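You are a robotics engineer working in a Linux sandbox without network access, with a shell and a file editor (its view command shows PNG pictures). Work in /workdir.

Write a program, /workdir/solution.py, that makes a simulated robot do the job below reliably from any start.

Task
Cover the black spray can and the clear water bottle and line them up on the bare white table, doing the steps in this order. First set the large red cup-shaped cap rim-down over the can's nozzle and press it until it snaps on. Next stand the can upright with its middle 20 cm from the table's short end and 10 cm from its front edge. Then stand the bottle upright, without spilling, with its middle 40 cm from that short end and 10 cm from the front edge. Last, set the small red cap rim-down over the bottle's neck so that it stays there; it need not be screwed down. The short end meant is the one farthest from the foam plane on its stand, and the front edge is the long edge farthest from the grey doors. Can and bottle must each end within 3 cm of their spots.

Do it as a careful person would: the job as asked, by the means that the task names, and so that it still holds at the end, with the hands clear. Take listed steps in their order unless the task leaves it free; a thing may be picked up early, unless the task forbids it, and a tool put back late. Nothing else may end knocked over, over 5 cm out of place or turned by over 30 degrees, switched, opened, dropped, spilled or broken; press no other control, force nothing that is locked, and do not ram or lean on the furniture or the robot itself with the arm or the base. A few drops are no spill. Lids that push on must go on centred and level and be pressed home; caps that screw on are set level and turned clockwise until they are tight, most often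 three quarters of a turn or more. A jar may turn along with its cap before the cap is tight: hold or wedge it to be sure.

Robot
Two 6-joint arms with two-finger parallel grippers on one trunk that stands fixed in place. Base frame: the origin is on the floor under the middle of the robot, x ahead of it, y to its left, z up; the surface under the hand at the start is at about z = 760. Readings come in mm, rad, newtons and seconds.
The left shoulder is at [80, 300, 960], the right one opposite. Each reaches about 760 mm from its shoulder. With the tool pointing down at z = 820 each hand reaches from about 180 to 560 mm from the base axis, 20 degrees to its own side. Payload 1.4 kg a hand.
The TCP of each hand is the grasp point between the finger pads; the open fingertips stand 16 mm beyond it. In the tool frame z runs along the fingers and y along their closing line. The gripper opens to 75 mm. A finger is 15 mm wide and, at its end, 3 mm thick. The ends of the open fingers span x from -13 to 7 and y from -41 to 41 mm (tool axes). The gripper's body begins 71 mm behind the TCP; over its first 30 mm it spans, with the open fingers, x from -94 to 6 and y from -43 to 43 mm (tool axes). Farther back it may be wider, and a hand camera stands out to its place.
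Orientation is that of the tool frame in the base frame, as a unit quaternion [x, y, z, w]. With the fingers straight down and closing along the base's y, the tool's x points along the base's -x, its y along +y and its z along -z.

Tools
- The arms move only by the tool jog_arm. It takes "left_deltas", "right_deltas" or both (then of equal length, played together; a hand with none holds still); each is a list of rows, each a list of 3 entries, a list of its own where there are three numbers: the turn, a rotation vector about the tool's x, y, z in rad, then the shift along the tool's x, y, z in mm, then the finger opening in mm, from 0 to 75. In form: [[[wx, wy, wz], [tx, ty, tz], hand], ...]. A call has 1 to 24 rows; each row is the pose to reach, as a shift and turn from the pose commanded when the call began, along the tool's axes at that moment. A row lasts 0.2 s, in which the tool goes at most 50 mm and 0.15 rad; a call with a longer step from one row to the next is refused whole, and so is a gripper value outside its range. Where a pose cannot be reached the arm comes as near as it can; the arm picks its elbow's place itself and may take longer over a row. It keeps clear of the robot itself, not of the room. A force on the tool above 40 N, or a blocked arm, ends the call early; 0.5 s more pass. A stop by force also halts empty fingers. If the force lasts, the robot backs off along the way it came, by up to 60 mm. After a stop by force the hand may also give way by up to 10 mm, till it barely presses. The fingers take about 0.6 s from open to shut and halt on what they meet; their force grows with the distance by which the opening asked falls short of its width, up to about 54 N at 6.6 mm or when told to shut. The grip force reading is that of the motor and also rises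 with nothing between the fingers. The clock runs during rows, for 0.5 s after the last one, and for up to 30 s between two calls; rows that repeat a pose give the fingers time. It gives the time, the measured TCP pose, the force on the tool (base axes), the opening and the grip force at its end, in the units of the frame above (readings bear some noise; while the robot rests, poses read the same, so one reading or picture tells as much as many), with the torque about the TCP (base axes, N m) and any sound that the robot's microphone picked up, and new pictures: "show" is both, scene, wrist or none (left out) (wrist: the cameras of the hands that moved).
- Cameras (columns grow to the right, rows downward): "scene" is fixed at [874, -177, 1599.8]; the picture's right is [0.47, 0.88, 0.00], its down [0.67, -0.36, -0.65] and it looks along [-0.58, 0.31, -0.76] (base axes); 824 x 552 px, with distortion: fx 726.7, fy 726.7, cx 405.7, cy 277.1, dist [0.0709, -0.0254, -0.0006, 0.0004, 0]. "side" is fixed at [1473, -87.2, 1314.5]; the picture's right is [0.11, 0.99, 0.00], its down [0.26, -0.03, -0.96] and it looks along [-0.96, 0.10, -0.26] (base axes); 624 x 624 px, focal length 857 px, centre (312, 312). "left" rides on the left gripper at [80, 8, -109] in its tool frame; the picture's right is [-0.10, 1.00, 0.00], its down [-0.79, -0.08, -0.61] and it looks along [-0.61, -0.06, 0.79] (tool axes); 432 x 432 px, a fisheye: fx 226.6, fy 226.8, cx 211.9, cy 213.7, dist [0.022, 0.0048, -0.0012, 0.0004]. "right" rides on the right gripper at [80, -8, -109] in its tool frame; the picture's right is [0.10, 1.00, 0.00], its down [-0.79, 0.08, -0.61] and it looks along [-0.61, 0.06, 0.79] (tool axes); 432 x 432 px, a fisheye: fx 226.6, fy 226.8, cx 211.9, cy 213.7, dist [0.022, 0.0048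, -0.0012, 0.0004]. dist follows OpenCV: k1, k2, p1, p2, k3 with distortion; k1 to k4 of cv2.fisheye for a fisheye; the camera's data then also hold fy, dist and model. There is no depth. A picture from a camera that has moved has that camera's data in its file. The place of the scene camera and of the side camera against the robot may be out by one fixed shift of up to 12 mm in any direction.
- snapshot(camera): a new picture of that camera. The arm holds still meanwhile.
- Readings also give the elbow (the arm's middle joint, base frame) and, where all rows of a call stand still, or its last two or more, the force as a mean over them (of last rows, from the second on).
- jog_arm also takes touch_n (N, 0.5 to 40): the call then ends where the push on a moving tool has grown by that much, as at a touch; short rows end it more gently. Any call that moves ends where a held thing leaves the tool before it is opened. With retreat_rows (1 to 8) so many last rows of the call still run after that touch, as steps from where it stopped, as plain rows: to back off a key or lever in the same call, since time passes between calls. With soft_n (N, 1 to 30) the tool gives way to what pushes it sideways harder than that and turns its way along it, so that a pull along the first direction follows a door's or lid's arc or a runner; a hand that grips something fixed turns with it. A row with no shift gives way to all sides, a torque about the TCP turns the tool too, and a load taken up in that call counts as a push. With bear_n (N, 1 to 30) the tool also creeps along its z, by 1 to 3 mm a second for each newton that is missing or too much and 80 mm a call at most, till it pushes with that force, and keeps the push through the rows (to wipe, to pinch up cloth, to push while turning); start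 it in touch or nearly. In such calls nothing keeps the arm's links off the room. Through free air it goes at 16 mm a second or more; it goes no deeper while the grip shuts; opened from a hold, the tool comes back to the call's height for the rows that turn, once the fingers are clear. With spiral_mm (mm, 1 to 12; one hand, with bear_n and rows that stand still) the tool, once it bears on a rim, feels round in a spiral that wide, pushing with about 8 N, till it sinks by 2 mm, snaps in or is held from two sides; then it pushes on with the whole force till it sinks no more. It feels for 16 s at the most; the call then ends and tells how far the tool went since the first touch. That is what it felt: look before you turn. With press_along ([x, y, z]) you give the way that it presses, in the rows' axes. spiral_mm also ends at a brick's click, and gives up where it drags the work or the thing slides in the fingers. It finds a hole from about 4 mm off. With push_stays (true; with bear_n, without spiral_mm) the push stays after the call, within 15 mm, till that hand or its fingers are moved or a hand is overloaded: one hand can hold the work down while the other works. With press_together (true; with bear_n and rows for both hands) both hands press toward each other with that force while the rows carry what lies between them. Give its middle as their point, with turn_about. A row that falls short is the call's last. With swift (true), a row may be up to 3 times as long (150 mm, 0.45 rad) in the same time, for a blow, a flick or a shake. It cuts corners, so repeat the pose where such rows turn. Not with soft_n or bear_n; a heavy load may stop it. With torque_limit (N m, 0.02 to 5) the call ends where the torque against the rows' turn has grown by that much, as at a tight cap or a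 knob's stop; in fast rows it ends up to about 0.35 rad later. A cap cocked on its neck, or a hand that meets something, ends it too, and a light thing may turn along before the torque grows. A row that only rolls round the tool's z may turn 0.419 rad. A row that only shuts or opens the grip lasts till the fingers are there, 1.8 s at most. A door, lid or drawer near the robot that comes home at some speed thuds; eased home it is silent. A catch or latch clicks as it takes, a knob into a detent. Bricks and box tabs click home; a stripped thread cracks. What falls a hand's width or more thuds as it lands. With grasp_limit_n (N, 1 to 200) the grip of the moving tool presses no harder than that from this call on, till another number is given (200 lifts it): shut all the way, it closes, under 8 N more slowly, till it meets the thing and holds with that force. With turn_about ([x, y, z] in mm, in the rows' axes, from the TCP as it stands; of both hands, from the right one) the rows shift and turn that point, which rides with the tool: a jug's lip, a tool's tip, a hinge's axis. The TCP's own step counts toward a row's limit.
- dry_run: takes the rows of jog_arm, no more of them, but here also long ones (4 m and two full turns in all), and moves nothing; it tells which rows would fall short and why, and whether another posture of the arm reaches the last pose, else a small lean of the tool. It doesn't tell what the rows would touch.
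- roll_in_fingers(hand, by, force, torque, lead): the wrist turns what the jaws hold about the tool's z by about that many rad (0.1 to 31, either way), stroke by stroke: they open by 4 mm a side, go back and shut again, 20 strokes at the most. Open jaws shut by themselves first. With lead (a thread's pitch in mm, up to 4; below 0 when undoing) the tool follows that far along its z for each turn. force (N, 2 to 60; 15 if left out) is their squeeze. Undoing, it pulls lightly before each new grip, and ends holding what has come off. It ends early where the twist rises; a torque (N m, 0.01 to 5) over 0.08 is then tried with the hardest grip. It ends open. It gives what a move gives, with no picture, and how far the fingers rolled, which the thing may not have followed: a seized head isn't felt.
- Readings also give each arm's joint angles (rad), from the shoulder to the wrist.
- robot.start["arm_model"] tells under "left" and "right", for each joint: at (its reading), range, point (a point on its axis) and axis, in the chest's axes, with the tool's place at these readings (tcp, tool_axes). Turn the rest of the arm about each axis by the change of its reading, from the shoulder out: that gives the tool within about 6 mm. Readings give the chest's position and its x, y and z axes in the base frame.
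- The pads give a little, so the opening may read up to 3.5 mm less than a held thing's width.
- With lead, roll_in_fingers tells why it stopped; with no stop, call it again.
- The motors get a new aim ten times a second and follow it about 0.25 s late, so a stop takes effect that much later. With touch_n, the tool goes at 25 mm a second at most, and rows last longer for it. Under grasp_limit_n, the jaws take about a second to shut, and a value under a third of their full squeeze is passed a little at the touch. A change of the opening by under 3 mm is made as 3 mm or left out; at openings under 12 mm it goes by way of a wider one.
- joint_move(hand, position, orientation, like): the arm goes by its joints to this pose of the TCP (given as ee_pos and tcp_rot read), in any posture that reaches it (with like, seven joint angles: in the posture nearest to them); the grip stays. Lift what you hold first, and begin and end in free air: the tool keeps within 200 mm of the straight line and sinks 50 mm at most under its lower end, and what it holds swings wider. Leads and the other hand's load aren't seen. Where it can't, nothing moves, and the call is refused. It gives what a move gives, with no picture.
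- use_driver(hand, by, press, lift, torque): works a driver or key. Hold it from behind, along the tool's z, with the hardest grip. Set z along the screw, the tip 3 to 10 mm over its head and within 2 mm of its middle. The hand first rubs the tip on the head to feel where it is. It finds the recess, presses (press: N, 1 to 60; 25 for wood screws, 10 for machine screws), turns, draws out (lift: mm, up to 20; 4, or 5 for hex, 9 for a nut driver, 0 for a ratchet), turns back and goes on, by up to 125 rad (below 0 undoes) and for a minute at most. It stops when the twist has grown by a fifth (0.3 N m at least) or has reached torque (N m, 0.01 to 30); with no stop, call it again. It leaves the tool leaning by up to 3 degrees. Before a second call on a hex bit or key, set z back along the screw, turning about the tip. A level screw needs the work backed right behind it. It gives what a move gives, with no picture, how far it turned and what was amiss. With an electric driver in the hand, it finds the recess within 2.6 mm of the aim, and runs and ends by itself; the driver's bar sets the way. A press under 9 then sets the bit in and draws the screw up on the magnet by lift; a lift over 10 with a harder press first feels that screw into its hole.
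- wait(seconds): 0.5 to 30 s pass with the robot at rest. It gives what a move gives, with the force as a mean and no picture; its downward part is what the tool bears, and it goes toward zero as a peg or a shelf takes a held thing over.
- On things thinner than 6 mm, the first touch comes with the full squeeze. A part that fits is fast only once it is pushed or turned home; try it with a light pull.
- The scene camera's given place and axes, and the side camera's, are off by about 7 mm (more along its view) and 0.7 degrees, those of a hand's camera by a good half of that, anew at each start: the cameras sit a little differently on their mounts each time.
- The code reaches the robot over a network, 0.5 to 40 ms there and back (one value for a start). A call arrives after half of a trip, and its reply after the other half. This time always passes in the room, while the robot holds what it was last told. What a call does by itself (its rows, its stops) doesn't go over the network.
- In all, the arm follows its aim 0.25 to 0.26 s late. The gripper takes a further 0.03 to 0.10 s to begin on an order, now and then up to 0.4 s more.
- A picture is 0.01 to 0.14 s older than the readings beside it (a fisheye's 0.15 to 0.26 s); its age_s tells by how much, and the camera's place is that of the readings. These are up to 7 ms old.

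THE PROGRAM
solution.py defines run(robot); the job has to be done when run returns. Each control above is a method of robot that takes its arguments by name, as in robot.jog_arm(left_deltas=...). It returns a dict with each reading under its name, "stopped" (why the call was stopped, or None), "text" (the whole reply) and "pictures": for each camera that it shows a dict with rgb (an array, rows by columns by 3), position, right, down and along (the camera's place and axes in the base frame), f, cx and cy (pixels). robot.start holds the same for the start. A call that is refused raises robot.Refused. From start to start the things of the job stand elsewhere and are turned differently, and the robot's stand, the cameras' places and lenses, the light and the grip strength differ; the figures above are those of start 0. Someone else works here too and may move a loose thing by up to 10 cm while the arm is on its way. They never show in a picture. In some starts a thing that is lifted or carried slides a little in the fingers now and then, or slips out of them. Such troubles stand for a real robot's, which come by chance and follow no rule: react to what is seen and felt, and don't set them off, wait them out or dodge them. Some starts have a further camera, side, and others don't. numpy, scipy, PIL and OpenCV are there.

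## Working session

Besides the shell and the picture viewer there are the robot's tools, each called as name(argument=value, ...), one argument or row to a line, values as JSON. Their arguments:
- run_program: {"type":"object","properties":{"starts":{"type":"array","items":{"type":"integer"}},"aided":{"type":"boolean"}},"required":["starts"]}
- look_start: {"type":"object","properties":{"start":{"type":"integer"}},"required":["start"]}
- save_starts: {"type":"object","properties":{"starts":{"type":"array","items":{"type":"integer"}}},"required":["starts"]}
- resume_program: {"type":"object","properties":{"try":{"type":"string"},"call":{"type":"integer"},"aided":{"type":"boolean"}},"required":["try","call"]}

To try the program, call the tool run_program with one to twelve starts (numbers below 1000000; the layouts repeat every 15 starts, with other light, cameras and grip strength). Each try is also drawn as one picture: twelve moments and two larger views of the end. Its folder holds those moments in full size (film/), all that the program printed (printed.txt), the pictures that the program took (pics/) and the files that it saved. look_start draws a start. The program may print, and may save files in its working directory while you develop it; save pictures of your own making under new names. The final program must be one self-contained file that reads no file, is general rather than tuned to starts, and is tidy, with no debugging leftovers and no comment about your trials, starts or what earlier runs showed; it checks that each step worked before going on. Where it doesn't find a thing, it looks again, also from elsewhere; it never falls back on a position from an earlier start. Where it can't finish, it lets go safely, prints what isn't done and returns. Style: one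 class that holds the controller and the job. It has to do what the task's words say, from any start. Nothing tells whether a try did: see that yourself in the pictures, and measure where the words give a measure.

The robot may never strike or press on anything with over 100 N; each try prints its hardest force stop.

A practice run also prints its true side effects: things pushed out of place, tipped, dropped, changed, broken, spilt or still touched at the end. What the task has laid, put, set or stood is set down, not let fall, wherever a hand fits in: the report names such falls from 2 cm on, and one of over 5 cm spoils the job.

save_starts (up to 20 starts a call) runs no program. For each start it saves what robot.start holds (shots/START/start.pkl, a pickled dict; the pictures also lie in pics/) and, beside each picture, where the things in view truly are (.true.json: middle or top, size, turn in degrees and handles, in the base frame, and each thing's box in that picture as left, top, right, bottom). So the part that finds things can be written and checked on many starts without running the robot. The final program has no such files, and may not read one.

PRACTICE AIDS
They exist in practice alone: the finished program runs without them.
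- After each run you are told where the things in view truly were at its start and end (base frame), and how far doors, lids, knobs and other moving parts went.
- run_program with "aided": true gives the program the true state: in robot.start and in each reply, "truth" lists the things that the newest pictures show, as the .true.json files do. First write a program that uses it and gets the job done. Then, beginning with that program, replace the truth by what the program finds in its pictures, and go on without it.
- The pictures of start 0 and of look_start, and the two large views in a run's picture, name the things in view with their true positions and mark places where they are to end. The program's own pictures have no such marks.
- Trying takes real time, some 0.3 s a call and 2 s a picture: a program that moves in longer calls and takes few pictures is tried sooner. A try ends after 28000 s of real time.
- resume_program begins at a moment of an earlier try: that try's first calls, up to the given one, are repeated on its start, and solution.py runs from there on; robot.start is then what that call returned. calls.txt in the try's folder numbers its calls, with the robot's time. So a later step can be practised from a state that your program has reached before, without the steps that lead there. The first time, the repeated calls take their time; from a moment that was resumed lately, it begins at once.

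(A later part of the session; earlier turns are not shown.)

```bash
cd /workdir && cat src/f_job.py src/z_dev.py
```

```text
    # ----------------------------------------------------------------------------------- handling

    def check_grip(self, hand):
        arm = self.arms[hand]
        if arm.held and not self.things[arm.held].widths[0] <= arm.width <= self.things[arm.held].widths[1]:
            raise RuntimeError(f"the {arm.held} is not between the fingers")

    def watch(self, name, *cameras):
        """Look with these cameras, and with all of them if these do not show the thing."""
        self.look(*cameras)
        if name not in self.seen:
            self.look()
        if name not in self.seen:
            raise RuntimeError(f"the {name} is not to be seen")

    def pick(self, plan):
        name, hand, thing = plan.name, plan.hand, self.things[plan.name]
        pose = plan.pick.copy()
        self.travel(hand, backed_off(pose, APPROACH), thing.opening)
        for distance in (APPROACH / 2, 0, 0):
            self.watch(name, hand)
            pose[:2] = plan.pick[:2] + (self.foot(name) - plan.start)[:2]
            way = np.linspace(self.arms[hand].pose, backed_off(pose, distance), 4)
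            if length(pose - plan.pick) > 15 or self.gaps(hand, way, thing.opening, self.layout(), None, (name,)).min() < 2:
                raise RuntimeError(f"the {name} or its neighbour has moved")
            self.settle(hand, backed_off(pose, distance), 1.5, 70)
        self.set_fingers(hand, 0, grasp_limit_n=thing.squeeze)
        self.arms[hand].held = name
        self.set_place(name, hand, *self.frame(name)[:2], pose_sigma((2.5, 2.5, 1.5), 1))
        self.check_grip(hand)

    def upright_pose(self, hand, foot, heading):
        """The pose in which the held thing stands upright with its foot here, or as nearly so as can be reached."""
        arm = self.arms[hand]
        place, axes = self.placement(arm.held)
        x, y, z = TOOL_DOWN @ axes[:, 2]
        upright = np.array([np.arcsin(y), np.arctan2(x, z)])
        for share in (1, 0.6, 0.3, 0):
            pose = np.r_[foot, heading, arm.pose[4:] + share * (upright - arm.pose[4:])]
            pose[:3] -= tool_axes(pose) @ place
            if self.reaches(hand, pose, arm.load, 0.02):
                break
        return pose

    def hold_at(self, hand, foot, heading, tolerance, speed=60):
        """Bring the held thing upright to a place."""
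        heavy = self.things[self.arms[hand].held].weight > 1
        miss = self.settle(hand, self.upright_pose(hand, foot, heading), tolerance, speed, heavy)
        self.check_grip(hand)
        return miss

    def release(self, hand, height):
        """Let go of a thing that rests at this height, and draw back."""
        arm = self.arms[hand]
        name, foot = arm.held, self.foot(arm.held)
        self.set_fingers(hand, self.things[name].opening)
        arm.held = None
        self.set_place(name, None, np.r_[foot[:2], height], np.eye(3),
                       pose_sigma((4, 4, 0.3), 0.05) if height == TABLE_Z else pose_sigma(3, 2))
        self.glide(hand, backed_off(arm.pose, APPROACH), speed=80)

    def put_down(self, hand, foot, heading):
        name = self.arms[hand].held
        self.hold_at(hand, foot + 10 * UP, heading, 3)
        self.look(hand)
        self.hold_at(hand, foot + 4 * UP, heading, 2)
        self.glide(hand, self.upright_pose(hand, foot - 1.5 * UP, heading), 0.0, 50)
        if self.foot(name)[2] > TABLE_Z + 2.5:
            self.settle(hand, self.arms[hand].pose, 2.5, 50)
        self.release(hand, TABLE_Z)

    def move_thing(self, plan):
        """Carry a thing upright and low over the table to the plan's goal, and stand it there."""
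        name, hand, thing, arm = plan.name, plan.hand, self.things[plan.name], self.arms[plan.hand]
        self.pick(plan)
        foot, heading = np.r_[self.foot(name)[:2], TABLE_Z + LIFT], plan.pick[3]
        self.glide(hand, raised(arm.pose, LIFT), thing.weight, 60)
        self.hold_at(hand, foot, heading, 4)
        if thing is CAPPED_CAN and self.felt_load(hand) < thing.weight / 3:
            self.uncap_can(hand)
        for _ in range(12):
            self.look(hand, "scene")
            if length((foot - plan.goal)[:2]) < 3:
                break
            start, goal = plan.pick.copy(), raised(plan.put, LIFT)
            start[:3], start[3] = foot + thing.grip[1] * UP, heading
            start = backed_off(start, thing.grip[0])
            route = self.route(hand, start, goal, arm.width, self.layout(), name, name in SPOTS)
            if route is None:
                raise RuntimeError(f"no free way for the {name}")
            via = start + (route[0] - start) / np.ceil(pose_distance(route[0], start) / 150)
            foot, heading = backed_off(via, -thing.grip[0])[:3] - thing.grip[1] * UP, via[3]
            self.hold_at(hand, foot, heading, 6, 90)
        if not self.is_vacant(name, plan.goal, 5):
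            raise RuntimeError(f"the place for the {name} is taken")
        self.put_down(hand, plan.goal, heading)
        self.watch(name, hand)

    def take_easiest_way(self, planner, action, movable):
        """Act on the planner's plan, unless it is easier once one of these things stands at a spare place."""
        layout = self.layout()
        plan = planner(layout)
        least, move = plan.cost if plan else np.inf, None
        for name, effort in movable.items():
            if least < effort + 1 or layout[name][2] > TABLE_Z + 30:
                continue
            for place in self.spare_places(name)[:16]:
                then = planner({**layout, name: place})
                first = then and then.cost + effort < least and self.plan_move(name, layout, place)
                if first:
                    least, move = then.cost + effort, first
        if move:
            self.move_thing(move)
        elif plan:
            action(plan)
        else:
            raise RuntimeError("there is no way to reach it")

    # ----------------------------------------------------------------------------------- the steps

    def bring_over(self, plan, support, height):
        """Take a cap and hold it over the thing that it goes on, its rim at this height."""
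        hand = plan.hand
        self.pick(plan)
        self.glide(hand, raised(self.arms[hand].pose, LIFT), speed=60)
        self.watch(plan.name, hand, "scene")
        self.follow(plan, support, height + 10)

    def follow(self, plan, support, height):
        hand = plan.hand
        for _ in range(3):
            foot = self.foot(support)
            if length((foot - plan.goal)[:2]) > 15:
                raise RuntimeError(f"the {support} has moved")
            self.travel(hand, self.upright_pose(hand, foot + height * UP, plan.put[3]))
            self.watch(support, hand)
            if length(self.foot(support) - foot) < 8:
                return

    def cap_can(self, plan):
        hand, heading, arm = plan.hand, plan.put[3], self.arms[plan.hand]
        self.bring_over(plan, "can", CAN_TOP + 12)
        for height, tolerance in ((CAN_TOP + 5, 2), (BIG_CAP_SEAT + 18, 1.5), (BIG_CAP_SEAT + 6, 1)):
            foot = self.foot("can")
            self.hold_at(hand, foot + height * UP, heading, tolerance)
            self.watch("can", hand)
            if length(self.foot("can") - foot) > 8:
                raise RuntimeError("the can has moved")
        self.hold_at(hand, self.foot("can") + (BIG_CAP_SEAT + 4) * UP, heading, 1)
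        pose, heard = self.upright_pose(hand, self.foot("can") + BIG_CAP_SEAT * UP, heading), ""
        for force in (3, 7, 11, 14, 17, 20, 24):
            heard = self.glide(hand, pose, -force, 60)
            if "snap" in heard or length((self.foot(hand) - pose[:3])[:2]) > 7:
                break
        self.glide(hand, pose, 0.0, 80)
        if "snap" not in heard:
            raise RuntimeError("the big cap did not snap on")
        self.release(hand, TABLE_Z + BIG_CAP_SEAT)
        self.things["can"] = CAPPED_CAN
        del self.things["big cap"]
        self.loosen("can", self.slack("can"))

    def uncap_can(self, hand):
        """The big cap has come off the can in the hand: treat them as two things again."""
        position, axes, _ = self.frame("can")
        self.things.update({name: THINGS[name] for name in ("can", "big cap")})
        self.set_place("big cap", hand, position + BIG_CAP_SEAT * axes[:, 2], axes, pose_sigma(3, 2))
        self.set_place("can", None, np.r_[position[:2], TABLE_Z], np.eye(3), pose_sigma((4, 4, 0.3), 0.05))
        self.arms[hand].held = "big cap"
        raise RuntimeError("the big cap was not fast on the can")

    def place_observer(self, hand, target, first_eye):
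        """Put this hand's camera where it sees the target from another side than the first eye does."""
        options = np.array(list(product(range(-120, 121, 10), (190, 240, 300), (50, 100), (45, 55, 65), (-25, 0, 25))))
        azimuth, distance, above = options[:, 0] * DEG, options[:, 1], options[:, 2]
        ways = np.stack([np.cos(azimuth), np.sin(azimuth), 0 * azimuth], 1)
        poses = np.c_[target - distance[:, None] * ways + above[:, None] * UP, azimuth + options[:, 4] * DEG, 0 * azimuth, options[:, 3] * DEG]
        poses[:, :3] -= tool_axes(poses) @ self.placement(hand + " camera")[0]
        swing = poses[:, 3] - self.bearing(hand, poses[:, :3])
        cost = (3 * (ways @ unit((target - first_eye) * [1, 1, 0])) ** 2 + distance / 150 + swing ** 2 + (options[:, 4] / 50) ** 2
                - np.minimum(np.arctan2(above, distance) / DEG + options[:, 3] - 52, 22) / 10)
        usable = self.reaches(hand, poses, 0.0, 0.1)
        poses, cost = poses[usable], cost[usable]
        poses = poses[np.argsort(cost)[:400]]
        poses = poses[self.gaps(hand, poses, 75, self.layout()) > 35]
        if len(poses):
            self.travel(hand, poses[0], 75)

    def neck_offset(self, hand):
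        """The turns of shoulder, wrist pitch and wrist yaw that bring the small cap's rim onto the bottle's mouth,
        and by how much the rim misses the mouth if the shoulder alone lowers it."""
        bottle, bottle_axes, _ = self.frame("bottle")
        rim, _, jacobian = self.frame("small cap")
        per_joint = jacobian[:3, self.arms[hand].offsets[[1, 3, 4]]]
        offset = bottle + BOTTLE_TOP * bottle_axes[:, 2] - rim
        return np.linalg.solve(per_joint, offset), length(offset - per_joint[:, 0] * offset[2] / per_joint[2, 0]), -offset[2]

    def nudge(self, hand, turns):
        """Change the commands of single joints; the others stay where friction holds them."""
        arm = self.arms[hand]
        command = arm.aim + arm.trim + turns
        self.send(hand, command[None])
        arm.aim, arm.trim, arm.pose = arm.q, command - arm.q, as_pose(*self.frame(hand)[:2])
        self.check_grip(hand)

    def centre_over_neck(self, hand):
        arm = self.arms[hand]
        self.nudge(hand, np.zeros(6))
        for _ in range(16):
            turns, miss, _ = self.neck_offset(hand)
            if miss < 0.45:
                break
            change = np.zeros(6)
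            for joint, turn in zip((3, 4), turns[1:]):
                if abs(turn) > 0.0014:
                    lead = arm.trim[joint] * np.sign(turn)
                    change[joint] = np.sign(turn) * max(abs(turn) + 0.003 - lead, 0.0015)
            self.nudge(hand, change)

    def lower_by_shoulder(self, hand, height):
        """Lower the small cap's rim towards this height over the bottle's mouth."""
        arm = self.arms[hand]
        most = max(arm.trim[1], 0.01) + 0.012
        for _ in range(5):
            drop = self.neck_offset(hand)[2] - height
            if drop < 0.8 or arm.trim[1] > most:
                break
            turn = drop / 1000 / -levers(arm, arm.q)[1]
            self.nudge(hand, np.eye(6)[1] * (turn + max(0.007 - arm.trim[1], 0)))

    def cap_bottle(self, plan):
        hand, heading, arm = plan.hand, plan.put[3], self.arms[plan.hand]
        self.bring_over(plan, "bottle", BOTTLE_TOP + 12)
        self.place_observer(other_hand(hand), self.foot("bottle") + BOTTLE_TOP * UP, self.foot(hand + " camera"))
        self.watch("bottle", *self.cameras)
        for _ in range(6):
            if length((self.foot("bottle") - plan.goal)[:2]) > 15:
                raise RuntimeError("the bottle has moved")
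            self.hold_at(hand, self.foot("bottle") + (BOTTLE_TOP + 9) * UP, heading, 2)
            self.nudge(hand, np.zeros(6))
            self.lower_by_shoulder(hand, 4)
            for _ in range(4):
                self.centre_over_neck(hand)
                self.watch("small cap", *HANDS)
                if self.neck_offset(hand)[1] < 0.6:
                    break
            self.lower_by_shoulder(hand, -5)
            self.loosen("bottle", pose_sigma(0.1, 0.3))
            self.watch("small cap", *HANDS)
            if self.neck_offset(hand)[2] < -2:
                break
        else:
            raise RuntimeError("the small cap does not go over the neck")
        seat = self.foot("bottle") + SMALL_CAP_SEAT * UP
        self.hold_at(hand, seat + 3 * UP, heading, 1.5, 30)
        self.glide(hand, self.upright_pose(hand, seat, heading), -1.5, 30)
        self.glide(hand, arm.pose, 0.0, 30)
        self.release(hand, seat[2])
        self.set_place("bottle", None, np.r_[seat[:2], TABLE_Z], np.eye(3), pose_sigma((3, 3, 0.3), 0.05))
        self.watch("small cap", *HANDS)

    # -------------------------------------------------------------------------------- the whole job

    def bottle_is_capped(self):
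        cap, axes, _ = self.frame("small cap")
        return length(cap - self.foot("bottle") - SMALL_CAP_SEAT * UP) < 6 and axes[2, 2] > np.cos(8 * DEG)

    def open_steps(self):
        """The steps that are still to be done, in their order."""
        def stands(name):
            return length(self.foot(name) - self.on_table(*SPOTS[name])) < 18

        steps = [("press the big cap onto the can", "big cap" not in self.things, self.plan_big_cap, self.cap_can,
                  {"can": 4, "big cap": 4, "small cap": 6, "bottle": 12}),
                 ("stand the can on its spot", stands("can"), self.plan_can, self.move_thing,
                  {"can": 5, "small cap": 5, "bottle": 12}),
                 ("stand the bottle on its spot", stands("bottle"), self.plan_bottle, self.move_thing,
                  {"small cap": 2.3, "bottle": 12}),
                 ("set the small cap on the bottle", self.bottle_is_capped(), self.plan_small_cap, self.cap_bottle,
                  {"small cap": 3})]
        return {text: way for text, done, *way in steps if not done}

    def survey(self):
        """Look at the table, from other poses too, until everything has been seen. Returns what has not."""
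        wanted = set(self.things) | (set(EDGES) - self.located)
        for viewpoint in [None, *product(((10, 25), (45, 45), (30, -10)), HANDS)]:
            if viewpoint:
                (pitch, inward), hand = viewpoint
                self.travel(hand, self.rest_pose(hand, pitch, inward))
                self.look(hand, "scene", survey=bool(wanted & set(EDGES)))
                self.park(hand)
            else:
                self.look()
            wanted -= self.seen
            if not wanted:
                break
        return wanted

    def clear_hands(self):
        """Set down what a hand still holds, and bring both hands to rest."""
        for hand, arm in self.arms.items():
            if arm.held and self.things[arm.held].widths[0] <= arm.width <= self.things[arm.held].widths[1]:
                name, foot = arm.held, self.foot(arm.held)
                if foot[2] > TABLE_Z + 30:
                    self.glide(hand, raised(arm.pose, 45), 0.0, 60)
                    self.park(other_hand(hand))
                    layout = self.layout()
                    for foot in self.spare_places(name):
                        poses, costs = self.rate_holds(hand, name, foot, layout, 0.0, 30)
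                        row = np.abs(poses[:, 0, 5] - arm.pose[5]).argmin()
                        if costs[row].min() < 8:
                            self.travel(hand, raised(poses[row, costs[row].argmin()], 30))
                            break
                self.put_down(hand, np.r_[foot[:2], TABLE_Z], arm.pose[3])
            elif arm.held:
                self.glide(hand, as_pose(*self.frame(hand)[:2]), 0.0)
                self.release(hand, TABLE_Z)
        for hand in HANDS:
            self.park(hand)

    def run(self):
        self.study(self.robot.start["pictures"], survey=True)
        for hand in HANDS:
            self.take_charge(hand)
        steps = []
        for _ in range(16):
            try:
                self.clear_hands()
                unseen = self.survey()
                if unseen:
                    print("Not found:", ", ".join(sorted(unseen)))
                    break
                steps = self.open_steps()
                if not steps:
                    print("Done.")
                    return
                self.take_easiest_way(*next(iter(steps.values())))
            except (RuntimeError, self.robot.Refused) as trouble:
                print("Starting this step again:", trouble)
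        print("Not done:", "; ".join(steps))


def run(robot):
    Job(robot).run()


import pickle, time, traceback
np.set_printoptions(precision=1, suppress=True, linewidth=200)
class Spy:
    def __init__(s, robot):
        s.r = robot; s.start = robot.start; s.Refused = robot.Refused; s.n = 0; s.log = [('start', {}, robot.start)]; s.T = {}; s.t = 0; s.note(robot.start); s.npic=0
    def note(s, r):
        s.t = r.get('t', s.t)
        for t in r.get('truth') or []:
            n = {'spray can': 'can', 'water bottle': 'bottle'}.get(t['name'], t['name'])
            if n == 'lid': n = 'big cap' if t['size'][0] > 50 else 'small cap'
            s.T[n] = dict(t, n=s.n)
    def __getattr__(s, name):
        def call(**k):
            if s.n > LIMIT: raise KeyboardInterrupt
            s.n += 1; r = getattr(s.r, name)(**k); s.log.append((name, k, r)); s.note(r); s.npic+=len(r.get('pictures') or {})
            if r.get('heard') or r.get('stopped'): dbg('HEARD/STOP', r.get('heard'), r.get('stopped'))
            return r
        return call
LIMIT = 420; LOG = []; SPY = []; SNAPS = []
def dbg(*a):
    LOG.append(f'{SPY[0].n:3d} {SPY[0].t:5.0f} ' + ' '.join(f'{x:.2f}' if isinstance(x, float) else str(x) for x in a))
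def wrap(name, after=None, before=None):
    f = getattr(Job, name)
    def g(self, *a, **k):
        if before: before(self, *a, **k)
        r = f(self, *a, **k)
        if after: after(self, r, *a, **k)
        return r
    setattr(Job, name, g)
def P(p): return np.r_[p[:3], p[3:] / DEG].round()
def studied(j, r, pictures, survey=False):
    o = []
    for n in j.things:
        if n not in j.located: o.append(n + ' NONE'); continue
        p, R, _ = j.frame(n); T = SPY[0].T.get(n); s = n[:3] + ('' if n in j.seen else '?')
        if j.frames[n].parent or p[2] > 770: s += f'<z{p[2]-760:.1f} t{np.degrees(np.arccos(min(R[2,2],1))):.1f}>'
        if T and T['n'] > SPY[0].n - 5:
            e = p + R[:, 2] * (THINGS[n].body[-1][1] / 2) - T['centre']
            if length(e) > 1.8 or j.frames[n].parent: s += str(e)
            if T['tilt']: s += f"T{T['tilt']}"
        o.append(s)
    dbg('  look', '+'.join(p[:2] for p in pictures), *o)
    SNAPS.append((SPY[0].n, list(pictures), pickle.dumps({k: v for k, v in vars(j).items() if k not in ('robot', 'views')})))
wrap('study', studied)
wrap('pick', lambda j, r, p: dbg('picked w', j.arms[p.hand].width, 'miss', j.foot(p.hand) - j.arms[p.hand].pose[:3]),
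     lambda j, p: dbg('PICK', p.name, p.hand, P(p.pick), '->', P(p.put), 'cost', float(p.cost)))
wrap('settle', lambda j, r, h, p, tol, *a, **k: dbg('  settle', P(p), 'miss', float(r), 'load', j.arms[h].load) if r > tol or j.arms[h].load else None)
wrap('release', None, lambda j, h, z: dbg('RELEASE', j.arms[h].held, j.foot(j.arms[h].held), 'felt', float(j.felt_load(h))))
wrap('find', lambda j, r, n, v: dbg('  find', n, r, j.foot(n)))
wrap('place_observer', lambda j, r, h, *a: dbg('observer', P(j.arms[h].pose)))
wrap('centre_over_neck', lambda j, r, h: dbg('  centred', *map(float, j.neck_offset(h)[1:])))
wrap('lower_by_shoulder', lambda j, r, h, z: dbg('  lowered', z, *map(float, j.neck_offset(h)[1:])), lambda j, h, z: dbg('  lowering', z, *map(float, j.neck_offset(h)[1:])))
wrap('glide', lambda j, r, h, p, load=None, speed=0: dbg('  press', j.arms[h].load, 'off', j.foot(h) - p[:3]) if j.arms[h].load < -.5 else None)
_print = print
def print(*a):
    dbg('>>', *a); _print(*a)
def run(robot):
    spy = Spy(robot); SPY.append(spy); t = time.process_time()
    try: (globals().get('experiment') or Job.run)(Job(spy))
    except Exception: print(traceback.format_exc()[-900:])
    except KeyboardInterrupt: print('LIMIT')
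    dbg('cpu', time.process_time() - t, 'pics', spy.npic)
    open('log.txt', 'w').write('\n'.join(LOG) + '\n'); pickle.dump((spy.log, SNAPS), open('log.pkl', 'wb'))
```

```bash
cd /workdir && cat src/c_vision.py src/d_estimate.py
```

```text
# ------------------------------------------------------------------------------------------ pictures

def make_view(name, picture):
    """A white-balanced picture as colour layers (for edges) and masks (for searching), with its lens."""
    rgb = picture["rgb"].astype(np.float32)
    light = rgb.mean(2)
    grey = rgb.max(2) - rgb.min(2) < 0.35 * light + 1
    white_level = np.percentile(light[grey], 85)
    grey &= (rgb.max(2) < 250) | (light <= light[grey].min())
    white = np.median(rgb[grey & (light >= np.percentile(light[grey], 60))], axis=0) + 1e-3
    r, g, b = np.moveaxis(rgb * (white.mean() / white), 2, 0)
    light = (r + g + b) / 3
    layers = dict(red=r - 1.6 * g + 0.6 * b, teal=(g + b) / 2 - r, dark=-light, light=light)
    masks = dict(red=np.clip(layers["red"] / (0.4 * light + 10), 0, 1),
                 teal=np.clip(layers["teal"] / (0.35 * light + 10), 0, 1),
                 dark=-1.5 * np.log(light + 8), light=np.clip(3 * light / white_level, 1, 2.4))
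    return Bag(name=name, layers=layers, masks=masks, white=white_level, size=np.array(light.shape[::-1]),
               focal=np.array([picture["f"], picture.get("fy", picture["f"])]),
               centre=np.array([picture["cx"], picture["cy"]]), dist=picture.get("dist"),
               fisheye=picture.get("model") == "fisheye")


def camera_axes(picture):
    return Rotation.from_matrix(np.array([picture["right"], picture["down"], picture["along"]]).T).as_matrix()


def project(view, points):
    """Pixels, and which of them lie in the picture."""
    x, y, z = np.moveaxis((points - view.position) @ view.axes, -1, 0)
    k = view.dist
    if view.fisheye:
        radius = np.hypot(x, y) + 1e-9
        angle = np.arctan2(radius, z)
        scale = angle * np.polyval([*k[::-1], 1], angle ** 2) / radius
        a, b, valid = x * scale, y * scale, angle < 1.03
    else:
        a, b = x / np.maximum(z, 1), y / np.maximum(z, 1)
        r2 = a * a + b * b
        valid = (z > 1) & (r2 < 1.2)
        if k is not None:
            gain = np.polyval([k[4], k[1], k[0], 1], r2)
            a, b = (a * gain + 2 * k[2] * a * b + k[3] * (r2 + 2 * a * a),
                    b * gain + 2 * k[3] * a * b + k[2] * (r2 + 2 * b * b))
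    pixels = np.stack([a, b], -1) * view.focal + view.centre
    return pixels, valid & (pixels > 4).all(-1) & (pixels < view.size - 5).all(-1)


def sample(image, pixels):
    places = pixels.reshape(-1, pixels.shape[-2], 2).astype(np.float32)
    values = cv2.remap(image, places, None, cv2.INTER_LINEAR, borderMode=cv2.BORDER_REPLICATE)
    return values.reshape(pixels.shape[:-1])


def round_outline(parts, eye, focal):
    """Pieces (points, outward normals, colour) of a round thing's outline as seen from the eye, in its own axes."""
    toward = unit(eye * [1, 1, 0])
    across, distance = np.cross(UP, toward), max(length(eye[:2]), 1)
    pieces = []
    for kind, colour, radius, a, b in parts:
        limb = np.arccos(min(radius / distance, 0.98))
        scale = focal / length(eye - a * UP)
        if kind == "side":
            count = int(np.clip((b - a) * scale * distance / length(eye - a * UP) / 2.5, 1, 20))
            heights = a + (b - a) * (np.arange(count) + 0.5) / count
            for sign in (1, -1):
                normal = np.cos(limb) * toward + sign * np.sin(limb) * across
                pieces.append((radius * normal + heights[:, None] * UP, np.tile(normal, (count, 1)), colour))
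            continue
        sign = 1 if kind in ("top", "upper") else -1
        is_end = kind in ("top", "bottom")
        middle, half = (np.pi, np.pi - limb) if is_end and sign * (eye[2] - a) > 0 else (0, limb)
        count = int(np.clip(2 * half * radius * scale / 3, 5, 40))
        angles = middle + half * ((np.arange(count) + 0.5) * 2 / count - 1) * (1 if is_end else 0.88)
        radial = np.cos(angles)[:, None] * toward + np.sin(angles)[:, None] * across
        points = (radius - b) * radial + (a - sign * b) * UP
        normals = unit(np.cross(points - eye, np.cross(UP, radial)))
        normals *= np.where(normals[:, 2:] * sign > 0, 1, -1)
        pieces.append((points + b * normals, normals, colour))
    return pieces


def line_outline(start, end, count, outward, eye):
    points = start + (end - start) * ((np.arange(count) + 0.5) / count)[:, None]
    normals = unit(np.cross(points - eye, end - start))
    return points, normals * np.where(normals @ outward > 0, 1, -1)[:, None]


def edge_outline(edge, eye):
    start, end = (np.array([-EDGE_ROUNDING, sign * edge.half_length, -EDGE_ROUNDING]) for sign in (-1, 1))
    points, normals = line_outline(start, end, edge.half_length // 6, np.array([1, 0, 0]), eye)
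    return [(points + EDGE_ROUNDING * normals, normals, "light")]


def finger_outline(opening, eye):
    pieces = []
    for side, (index, line) in product((1, -1), enumerate(FINGER_LINES + [0, opening / 2, 0])):
        outward = np.array([0, side if index else -side, 0])
        pieces.append((*line_outline(*line * [1, side, 1], 7, outward, eye), "dark"))
    return pieces


def best_overlay(view, model, spread):
    """Slide an outline over the picture as far as its uncertainty allows: (score, change of pose)."""
    root = np.linalg.cholesky(spread + 1e-10 * np.eye(6))
    motion = model.motion @ root
    across = np.einsum("ni,nij->nj", model.normals, motion)
    _, strengths, directions = np.linalg.svd(across / np.sqrt(len(across)), full_matrices=False)
    steps = [np.linspace(-3, 3, 2 * min(int(2.5 * strength), 25) + 1) * (strength >= 0.4) for strength in strengths[:2]]
    trials = np.array(list(product(*steps))) @ directions[:2]
    pixels = model.pixels + np.einsum("nij,tj->tni", motion, trials)
    scores = np.zeros(len(trials))
    for colour in set(model.colours):
        mine = model.colours == colour
        inside, outside = (sample(view.masks[colour], pixels[:, mine] + step * model.normals[mine])
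                           for step in (-1.8, 1.8))
        scores += np.clip(inside - outside, 0, 0.6).sum(1) / 0.6 / len(across)
    best = np.argmax(scores - 0.01 * (trials ** 2).sum(1))
    return scores[best], root @ trials[best]


def find_edges(view, model, reach):
    """For each point of an outline: how many pixels out its edge lies, and whether there is one."""
    steps = np.arange(-reach - 3, reach + 3.01, 0.5)
    places = steps[6:-6]
    offsets, found = np.zeros(len(model.pixels)), np.zeros(len(model.pixels), bool)
    for colour in set(model.colours):
        mine = model.colours == colour
        normals = model.normals[mine, None]
        line = model.pixels[mine, None] + steps[:, None] * normals
        along = normals[..., ::-1] * [1, -1]
        value, light = (np.mean([sample(view.layers[layer], line + k * along) for k in (-1, 0, 1)], 0)
                        for layer in (colour, "light"))
        drop = (value[:, :-4] + value[:, 1:-3] - value[:, 3:-1] - value[:, 4:])[:, 4:-4] / 2
        rows = np.arange(len(drop))
        peak = np.argmax(drop * (1 - 0.3 * (places / reach) ** 2), 1)
        for _ in range(2):
            peak = np.clip(peak, 1, len(places) - 2)
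            peak = peak + np.argmax([drop[rows, peak + k] for k in (-1, 0, 1)], 0) - 1
        inner = (peak > 0) & (peak < len(places) - 1)
        peak = np.clip(peak, 1, len(places) - 2)
        before, top, after = (drop[rows, peak + k] for k in (-1, 0, 1))
        offsets[mine] = places[peak] + 0.25 * np.clip((before - after) / np.minimum(before - 2 * top + after, -1e-6), -1, 1)
        offsets[mine] += RED_BLUR * (colour == "red")
        inside, outside = value[rows, peak + 3], value[rows, peak + 10]
        light_in, light_out = light[rows, peak + 3], light[rows, peak + 10]
        sharp = {"red": (inside > 0.2 * light_in + 4) & (outside < 0.55 * inside),
                 "teal": (inside > 0.15 * light_in + 4) & (outside < 0.7 * inside),
                 "dark": light_in < 0.72 * light_out,
                 "light": (light_out < 0.8 * light_in) & (light_in > 0.5 * view.white)}[colour]
        found[mine] = sharp & inner & (top > 4)
    return offsets, found


class Job:
    """The controller, with what it knows of the scene, and the steps of the job.

    A step that goes wrong raises RuntimeError; the hands are then cleared, and the job goes on
    from what the cameras show.
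    """

    def __init__(self, robot):
        self.robot = robot
        self.things = dict(THINGS)
        self.located = set()  # the things and edges that have a place
        self.seen = set()  # those that the latest pictures showed
        self.views = []
        self.state, self.covariance = np.zeros(0), np.zeros((0, 0))
        self.frames, self.arms = {}, {}
        for name in THINGS:
            self.add_frame(name, None, np.zeros(3), np.eye(3), np.zeros(6))
        for name, edge in EDGES.items():
            self.add_frame(name, None, np.r_[np.mean(edge.between, 0), TABLE_Z], spin(2, edge.outward), np.zeros(6))
        for hand in HANDS:
            self.add_arm(hand, robot.start)
        self.cameras = [name for name in ("scene", "side", *HANDS) if name in robot.start["pictures"]]
        for name in self.cameras:
            self.add_camera(name, robot.start["pictures"][name])
        for hand, arm in self.arms.items():
            # In the starting posture the fingertips lie close to where they are read.
            position, _, jacobian = self.frame(hand + " base")
            _, _, at_tool = self.frame(hand)
            at_tool[:, self.frames[hand].slots] = 0
            sagged = forward(arm, arm.q + self.joint_errors(arm, arm.q, 0))[0]
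            self.correct(at_tool[:3] / 2, (position - sagged) / 2)

    # ------------------------------------------------------------------ the filter and its frames

    def add_states(self, mean, sigma):
        slots = np.arange(len(sigma)) + len(self.state)
        self.state = np.r_[self.state, mean]
        self.covariance = np.pad(self.covariance, (0, len(sigma)))
        self.covariance[slots, slots] = np.square(sigma)
        return slots

    def add_frame(self, name, parent, position, axes, sigma):
        """A frame's six states are its shift and turn from this place, along its own axes."""
        self.frames[name] = Bag(parent=parent, position=position, axes=axes, slots=self.add_states(np.zeros(6), sigma))

    def add_arm(self, hand, start):
        arm = self.arms[hand] = arm_geometry(start["arm_model"][hand], np.array(start["chest position"]))
        self.read_arm(hand, start)
        arm.home, arm.aim, arm.trim, arm.load = arm.read[0], arm.q, np.zeros(6), 0.0
        arm.command, arm.pose, arm.opening, arm.held = arm.read, as_pose(*arm.read), 75.0, None
        arm.offsets = self.add_states(np.zeros(6), np.array([0.3, 0.45, 0.6, 2.3, 1.5, 2.8]) * DEG)
        arm.flex = self.add_states(np.array([0.04, 0.045, 0.03, 0.28, 0.28, 0.28]) * DEG,
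                                   np.array([0.01, 0.015, 0.03, 0.15, 0.15, 0.15]) * DEG)
        self.add_frame(hand + " base", None, arm.home, spin(1, -0.85 * DEG), pose_sigma(20, 0.25))
        self.add_frame(hand, hand + " base", np.array([1.2, 0, -5.0]), np.eye(3), HAND_WANDER)

    def add_camera(self, name, picture):
        position, axes = np.array(picture["position"], float), camera_axes(picture)
        if name in HANDS:
            tcp, tool = self.arms[name].read
            self.add_frame(name + " camera", name, (position - tcp) @ tool, tool.T @ axes, pose_sigma((2, 2.3, 5.5), 0.35))
        else:
            self.add_frame(name + " camera", None, position, axes, pose_sigma((7, 7, 10), 0.6))

    def read_arm(self, hand, reply):
        arm = self.arms[hand]
        arm.read = np.array(reply[hand + "_ee_pos"], float), Rotation.from_quat(reply[hand + "_tcp_rot"]).as_matrix()
        arm.q, arm.width = inverse(arm, *arm.read), reply[hand + "_grip_width"]

    def joint_errors(self, arm, q, load):
        return self.state[arm.offsets] + self.state[arm.flex] * weight_torques(arm, q, load)

    def placement(self, name):
        """A frame's position and axes in its parent."""
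        frame = self.frames[name]
        change = self.state[frame.slots]
        return frame.position + frame.axes @ change[:3], frame.axes @ rotation(change[3:])

    def frame(self, name):
        """A frame's true position and axes, and how these shift and turn with the states."""
        if name is None:
            return np.zeros(3), np.eye(3), np.zeros((6, len(self.state)))
        frame = self.frames[name]
        position, axes, jacobian = self.frame(frame.parent)
        if name in HANDS:
            arm = self.arms[name]
            tcp, tool, points, joint_axes = forward(arm, arm.q + self.joint_errors(arm, arm.q, arm.load))
            per_joint = np.vstack([axes @ np.cross(joint_axes, tcp - points).T, axes @ joint_axes.T])
            lever = axes @ (tcp - arm.home)
            position, axes, jacobian = position + lever, axes @ tool, shifted_jacobian(jacobian, lever)
            jacobian[:, arm.offsets] += per_joint
            jacobian[:, arm.flex] += per_joint * weight_torques(arm, arm.q, arm.load)
        shift, turn = self.placement(name)
        jacobian = shifted_jacobian(jacobian, axes @ shift)
        jacobian[:, frame.slots] += np.kron(np.eye(2), axes @ frame.axes)
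        return position + axes @ shift, axes @ turn, jacobian

    def foot(self, name):
        return self.frame(name)[0]

    def set_place(self, name, parent, position, axes, sigma):
        """Forget where a thing was. The place is in the base frame; the thing then rides on the parent."""
        origin, parent_axes, _ = self.frame(parent)
        frame = self.frames[name]
        frame.parent, frame.position, frame.axes = parent, (position - origin) @ parent_axes, parent_axes.T @ axes
        self.state[frame.slots] = 0
        self.covariance[frame.slots] = self.covariance[:, frame.slots] = 0
        self.loosen(name, sigma)
        self.located.add(name)

    def loosen(self, name, sigma):
        slots = self.frames[name].slots
        self.covariance[slots, slots] += np.square(sigma)

    def correct(self, jacobian, innovation):
        """The Kalman update for measurements of unit variance."""
        spread = jacobian @ self.covariance
        gain = np.linalg.solve(spread @ jacobian.T + np.eye(len(innovation)), spread).T
        self.state = self.state + gain @ innovation
        self.covariance = self.covariance - (gain @ spread + spread.T @ gain.T) / 2

    def let_wander(self, hand, travelled):
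        """The part of a hand's error that the model misses changes as the hand moves."""
        slots, kept = self.frames[hand].slots, np.exp(-travelled / 150)
        self.state[slots] *= kept
        self.covariance[slots] *= kept
        self.covariance[:, slots] *= kept
        self.loosen(hand, HAND_WANDER * np.sqrt(1 - kept ** 2))

    # ------------------------------------------------------------------------------------- seeing

    def aim_view(self, view):
        """Give a view its camera's present place and all that can hide something from it."""
        view.position, view.axes, view.jacobian = self.frame(view.name + " camera")
        view.hands = {}
        for hand, arm in self.arms.items():
            position, axes, _ = self.frame(hand)
            centres, radii = arm_spheres(arm, inverse(arm, position, axes), arm.width)
            first = FINGER_COUNT + (len(HAND_SPHERES) if hand == view.name else 4)
            view.hands[hand] = position, axes, hand_solids(arm.width), centres[first:], radii[first:]
        view.bodies = {name: (self.foot(name), self.things[name].body) for name in self.things if name in self.located}

    def in_sight(self, view, name, place, points):
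        """Which points of something at this place are hidden by no arm and by no thing that stands beside it."""
        hidden = np.zeros(len(points), bool)
        for hand, (position, axes, solids, centres, radii) in view.hands.items():
            if hand != name:
                hidden |= behind_spheres(view.position, points, centres, radii)
                for planes in solids:
                    hidden |= behind_solid((view.position - position) @ axes, (points - position) @ axes, planes, 1.0)
        for other, (foot, body) in view.bodies.items():
            if other != name and length((foot - place)[:2]) > 25:
                for radius, top in body:
                    hidden |= behind_cylinder(view.position, points, foot, radius, top)
        return ~hidden

    def outline(self, view, name, position, axes):
        """The visible part of an outline in pixels, and how it moves as the thing shifts and turns."""
        eye = (view.position - position) @ axes
        if name in HANDS:
            pieces = finger_outline(self.arms[name].width, eye)
        elif name in EDGES:
            pieces = edge_outline(EDGES[name], eye)
        else:
            pieces = round_outline(self.things[name].outline, eye, view.focal[0])
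        arms, normals = (np.vstack([piece[i] for piece in pieces]) @ axes.T for i in (0, 1))
        numbers = np.repeat(np.arange(len(pieces)), [len(piece[0]) for piece in pieces])
        pixels, visible = project(view, position + arms)
        visible[visible] = self.in_sight(view, name, position, position + arms[visible])
        if visible.sum() < 8:
            return None
        arms, normals, numbers, pixels = arms[visible], normals[visible], numbers[visible], pixels[visible]
        per_mm = np.moveaxis(project(view, position + arms + 0.1 * np.eye(3)[:, None])[0] - pixels, 0, 2) / 0.1
        along = np.einsum("nij,nj->ni", per_mm, np.cross(normals, position + arms - view.position))
        across, outward = unit(along[:, ::-1] * [1, -1]), np.einsum("nij,nj->ni", per_mm, normals)
        scale = (across * outward).sum(1)
        return Bag(pixels=pixels, normals=across * np.sign(scale)[:, None], scale=np.abs(scale), numbers=numbers,
                   motion=np.concatenate([per_mm, np.cross(arms[:, None], per_mm)], 2), share=visible.mean(),
                   colours=np.array([piece[2] for piece in pieces])[numbers])

    def slack(self, name):
        """How far something may have gone unnoticed, along its own axes."""
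        if name in HANDS:
            return pose_sigma(0.5, 0.1)
        if name in EDGES:
            return np.array([4, 0.1, 0.5, 1e-4, 1e-4, 0.5 * DEG])
        if self.frames[name].parent is None and self.foot(name)[2] < TABLE_Z + 10:
            return pose_sigma((4, 4, 0.3), 0.05)
        return pose_sigma(3, 3)

    def fit(self, view, name, position, axes, spread):
        """Fit an outline to a picture, from this pose and as far as its spread against the camera allows."""
        model = self.outline(view, name, position, axes)
        if model is None:
            return None
        score, change = best_overlay(view, model, spread)
        result = Bag(share=model.share, quality=0.0, hits=0)
        prior = np.linalg.inv(spread + 1e-10 * np.eye(6))
        for reach in (5, 3, 2, 2):
            result.position, result.axes = position + change[:3], rotation(change[3:]) @ axes
            model = self.outline(view, name, result.position, result.axes)
            if model is None or score < 0.2:
                return result
            offsets, found = find_edges(view, model, reach)
            slopes, step = np.einsum("ni,nij->nj", model.normals, model.motion), np.zeros(6)
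            for width in (1, 0.5, 0.3, 0.25, 0.25):
                weights = 3 * found / (1 + ((offsets - slopes @ step) / (width * reach)) ** 2) ** 2
                step = np.linalg.solve((slopes.T * weights) @ slopes + prior, (slopes.T * weights) @ offsets - prior @ change)
            change = change + step
        good = found & (np.abs(offsets - slopes @ step) < (1.5 if name in EDGES else 0.9))
        by_colour = [good[model.colours == c].mean() for c in set(model.colours) if (model.colours == c).sum() >= 6]
        result.quality, result.hits = min([good.mean()] + [share + 0.35 for share in by_colour]), good.sum()
        if result.hits >= 8:
            # Each colour and each piece of an outline has an error of its own, on top of that of each point.
            together = 0.12 + (2.0 if name in EDGES else 0.1) * model.scale[good]
            noise = ((model.numbers[good, None] == model.numbers[good]) * np.outer(together, together)
                     + 0.08 ** 2 * model.normals[good] @ model.normals[good].T
                     + 0.35 ** 2 * (model.colours[good, None] == model.colours[good])
                     + (1.5 if name in EDGES else 0.35) ** 2 * np.eye(result.hits))
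            basis, result.slopes = np.linalg.qr(np.linalg.solve(np.linalg.cholesky(noise), slopes[good]))
            result.offsets = basis.T @ np.linalg.solve(np.linalg.cholesky(noise), offsets[good])
        return result

    def absorb(self, view, name, fit):
        """Update the filter with a fit. What disagrees with it has moved, so its place is loosened."""
        state = self.state
        for last in (False, False, True):
            position, axes, jacobian = self.frame(name)
            eye, eye_axes, eye_jacobian = self.frame(view.name + " camera")
            back = view.axes @ eye_axes.T
            gap = np.r_[fit.position - view.position - back @ (position - eye), rotation_vector(fit.axes @ axes.T @ back.T)]
            slopes = fit.slopes @ np.kron(np.eye(2), back) @ (jacobian - shifted_jacobian(eye_jacobian, position - eye))
            innovation = fit.offsets + fit.slopes @ gap + slopes @ (self.state - state)
            weighted = np.linalg.solve(slopes @ self.covariance @ slopes.T + np.eye(6), innovation)
            if last:
                self.state = state
                self.correct(slopes, innovation)
            elif innovation @ weighted > 25 and name not in HANDS:
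                self.loosen(name, self.slack(name))
            else:
                self.state = state + self.covariance @ slopes.T @ weighted

    def track(self, view, name):
        """Look for something where it should be: True if it is there, False if not, None if out of sight."""
        self.aim_view(view)
        position, axes, jacobian = self.frame(name)
        relative = jacobian - shifted_jacobian(view.jacobian, position - view.position)
        slack = np.kron(np.eye(2), axes) * self.slack(name)
        fit = self.fit(view, name, position, axes, relative @ self.covariance @ relative.T + slack @ slack.T)
        if fit is not None and fit.quality >= 0.6 and fit.hits >= 10:
            self.absorb(view, name, fit)
            return True
        return False if fit is not None and fit.share > 0.45 else None

    def likely_places(self, view, name):
        """Places at which something may be, going by the colours of one picture."""
        if name in EDGES:
            return [np.r_[xy, TABLE_Z] for xy in np.linspace(*EDGES[name].between, 9)]
        colour, radius, height = self.things[name].mark
        feet = np.array(list(product(range(120, 900, 7), range(-480, 480, 7), [TABLE_Z])))
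        pixels, visible = project(view, feet + radius * unit((view.position - feet) * [1, 1, 0]) + height * UP)
        feet = feet[visible & (sample(view.masks[colour], pixels[None])[0] > 0.55)]
        _, cell, counts = np.unique(feet // 45, axis=0, return_inverse=True, return_counts=True)
        return [feet[cell.ravel() == i].mean(0) for i in np.argsort(-counts)[:40]]

    def find(self, name, views):
        """Search the whole table, and take the place on which the pictures agree best."""
        axes = spin(2, EDGES[name].outward) if name in EDGES else np.eye(3)
        sigma = np.array([15, 0.1, 0.5, 1e-4, 1e-4, 1.2 * DEG]) if name in EDGES else pose_sigma((15, 15, 0.3), 0.05)
        own = np.kron(np.eye(2), axes) * sigma

        def spread(view, position):
            camera = shifted_jacobian(view.jacobian, position - view.position)
            return camera @ self.covariance @ camera.T + own @ own.T

        def support(view, position):
            fit = self.fit(view, name, position, axes, spread(view, position))
            return 0 if fit is None else fit.share * np.sqrt(fit.hits + 10) * (fit.quality - 0.45)

        places = []
        for view in views:
            self.aim_view(view)
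            models = [(self.outline(view, name, place, axes), place) for place in self.likely_places(view, name)]
            ranked = sorted(((best_overlay(view, model, spread(view, place))[0] * model.share ** 0.3, tuple(place))
                             for model, place in models if model is not None), reverse=True)
            for _, place in ranked[:4]:
                fit = self.fit(view, name, np.array(place), axes, spread(view, np.array(place)))
                if fit.quality >= 0.65 and fit.hits >= 12 and (name in EDGES or self.is_vacant(name, fit.position, -8)):
                    places.append(np.r_[fit.position[:2], TABLE_Z])
        places = [place for i, place in enumerate(places) if all(length(place - other) > 10 for other in places[:i])]
        scores = [sum(support(view, place) for view in views) for place in places]
        if not places or max(scores) < 0.5:
            return False
        self.set_place(name, None, places[np.argmax(scores)], axes, sigma)
        return any([self.track(view, name) for view in views])

    def is_vacant(self, name, foot, margin):
        return all(length((foot - place)[:2]) > self.things[name].body[0][0] + self.things[other].body[0][0] + margin
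                   for other, place in self.layout().items() if other != name and place[2] < TABLE_Z + 30)

    def layout(self):
        return {name: self.foot(name) for name in self.things if name in self.located and self.frames[name].parent is None}

    def study(self, pictures, survey=False):
        """Follow all things in new pictures, and search for those that are not where they were."""
        views = self.views = [make_view(name, picture) for name, picture in pictures.items()]
        for view in views:
            if survey and view.name in HANDS:
                self.track(view, view.name)
        names = [*self.things, *EDGES] if survey else list(self.things)
        missing = [name for name in names if name not in self.located]
        self.seen = set()
        for name in [name for name in names if name in self.located]:
            self.loosen(name, self.slack(name) / 40)
            results = [self.track(view, name) for view in views]
            if True not in results and False in results and self.frames[name].parent is not None:
                self.loosen(name, pose_sigma(6, 6))
                results = [self.track(view, name) for view in views]
            if True in results:
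                self.seen.add(name)
            elif False in results and self.frames[name].parent is None:
                missing.append(name)
        self.seen.update(name for name in missing if self.find(name, views))

    def look(self, *cameras, survey=False):
        pictures = {}
        for camera in cameras or self.cameras:
            pictures.update(self.robot.snapshot(camera=camera)["pictures"])
        self.study(pictures, survey)
```

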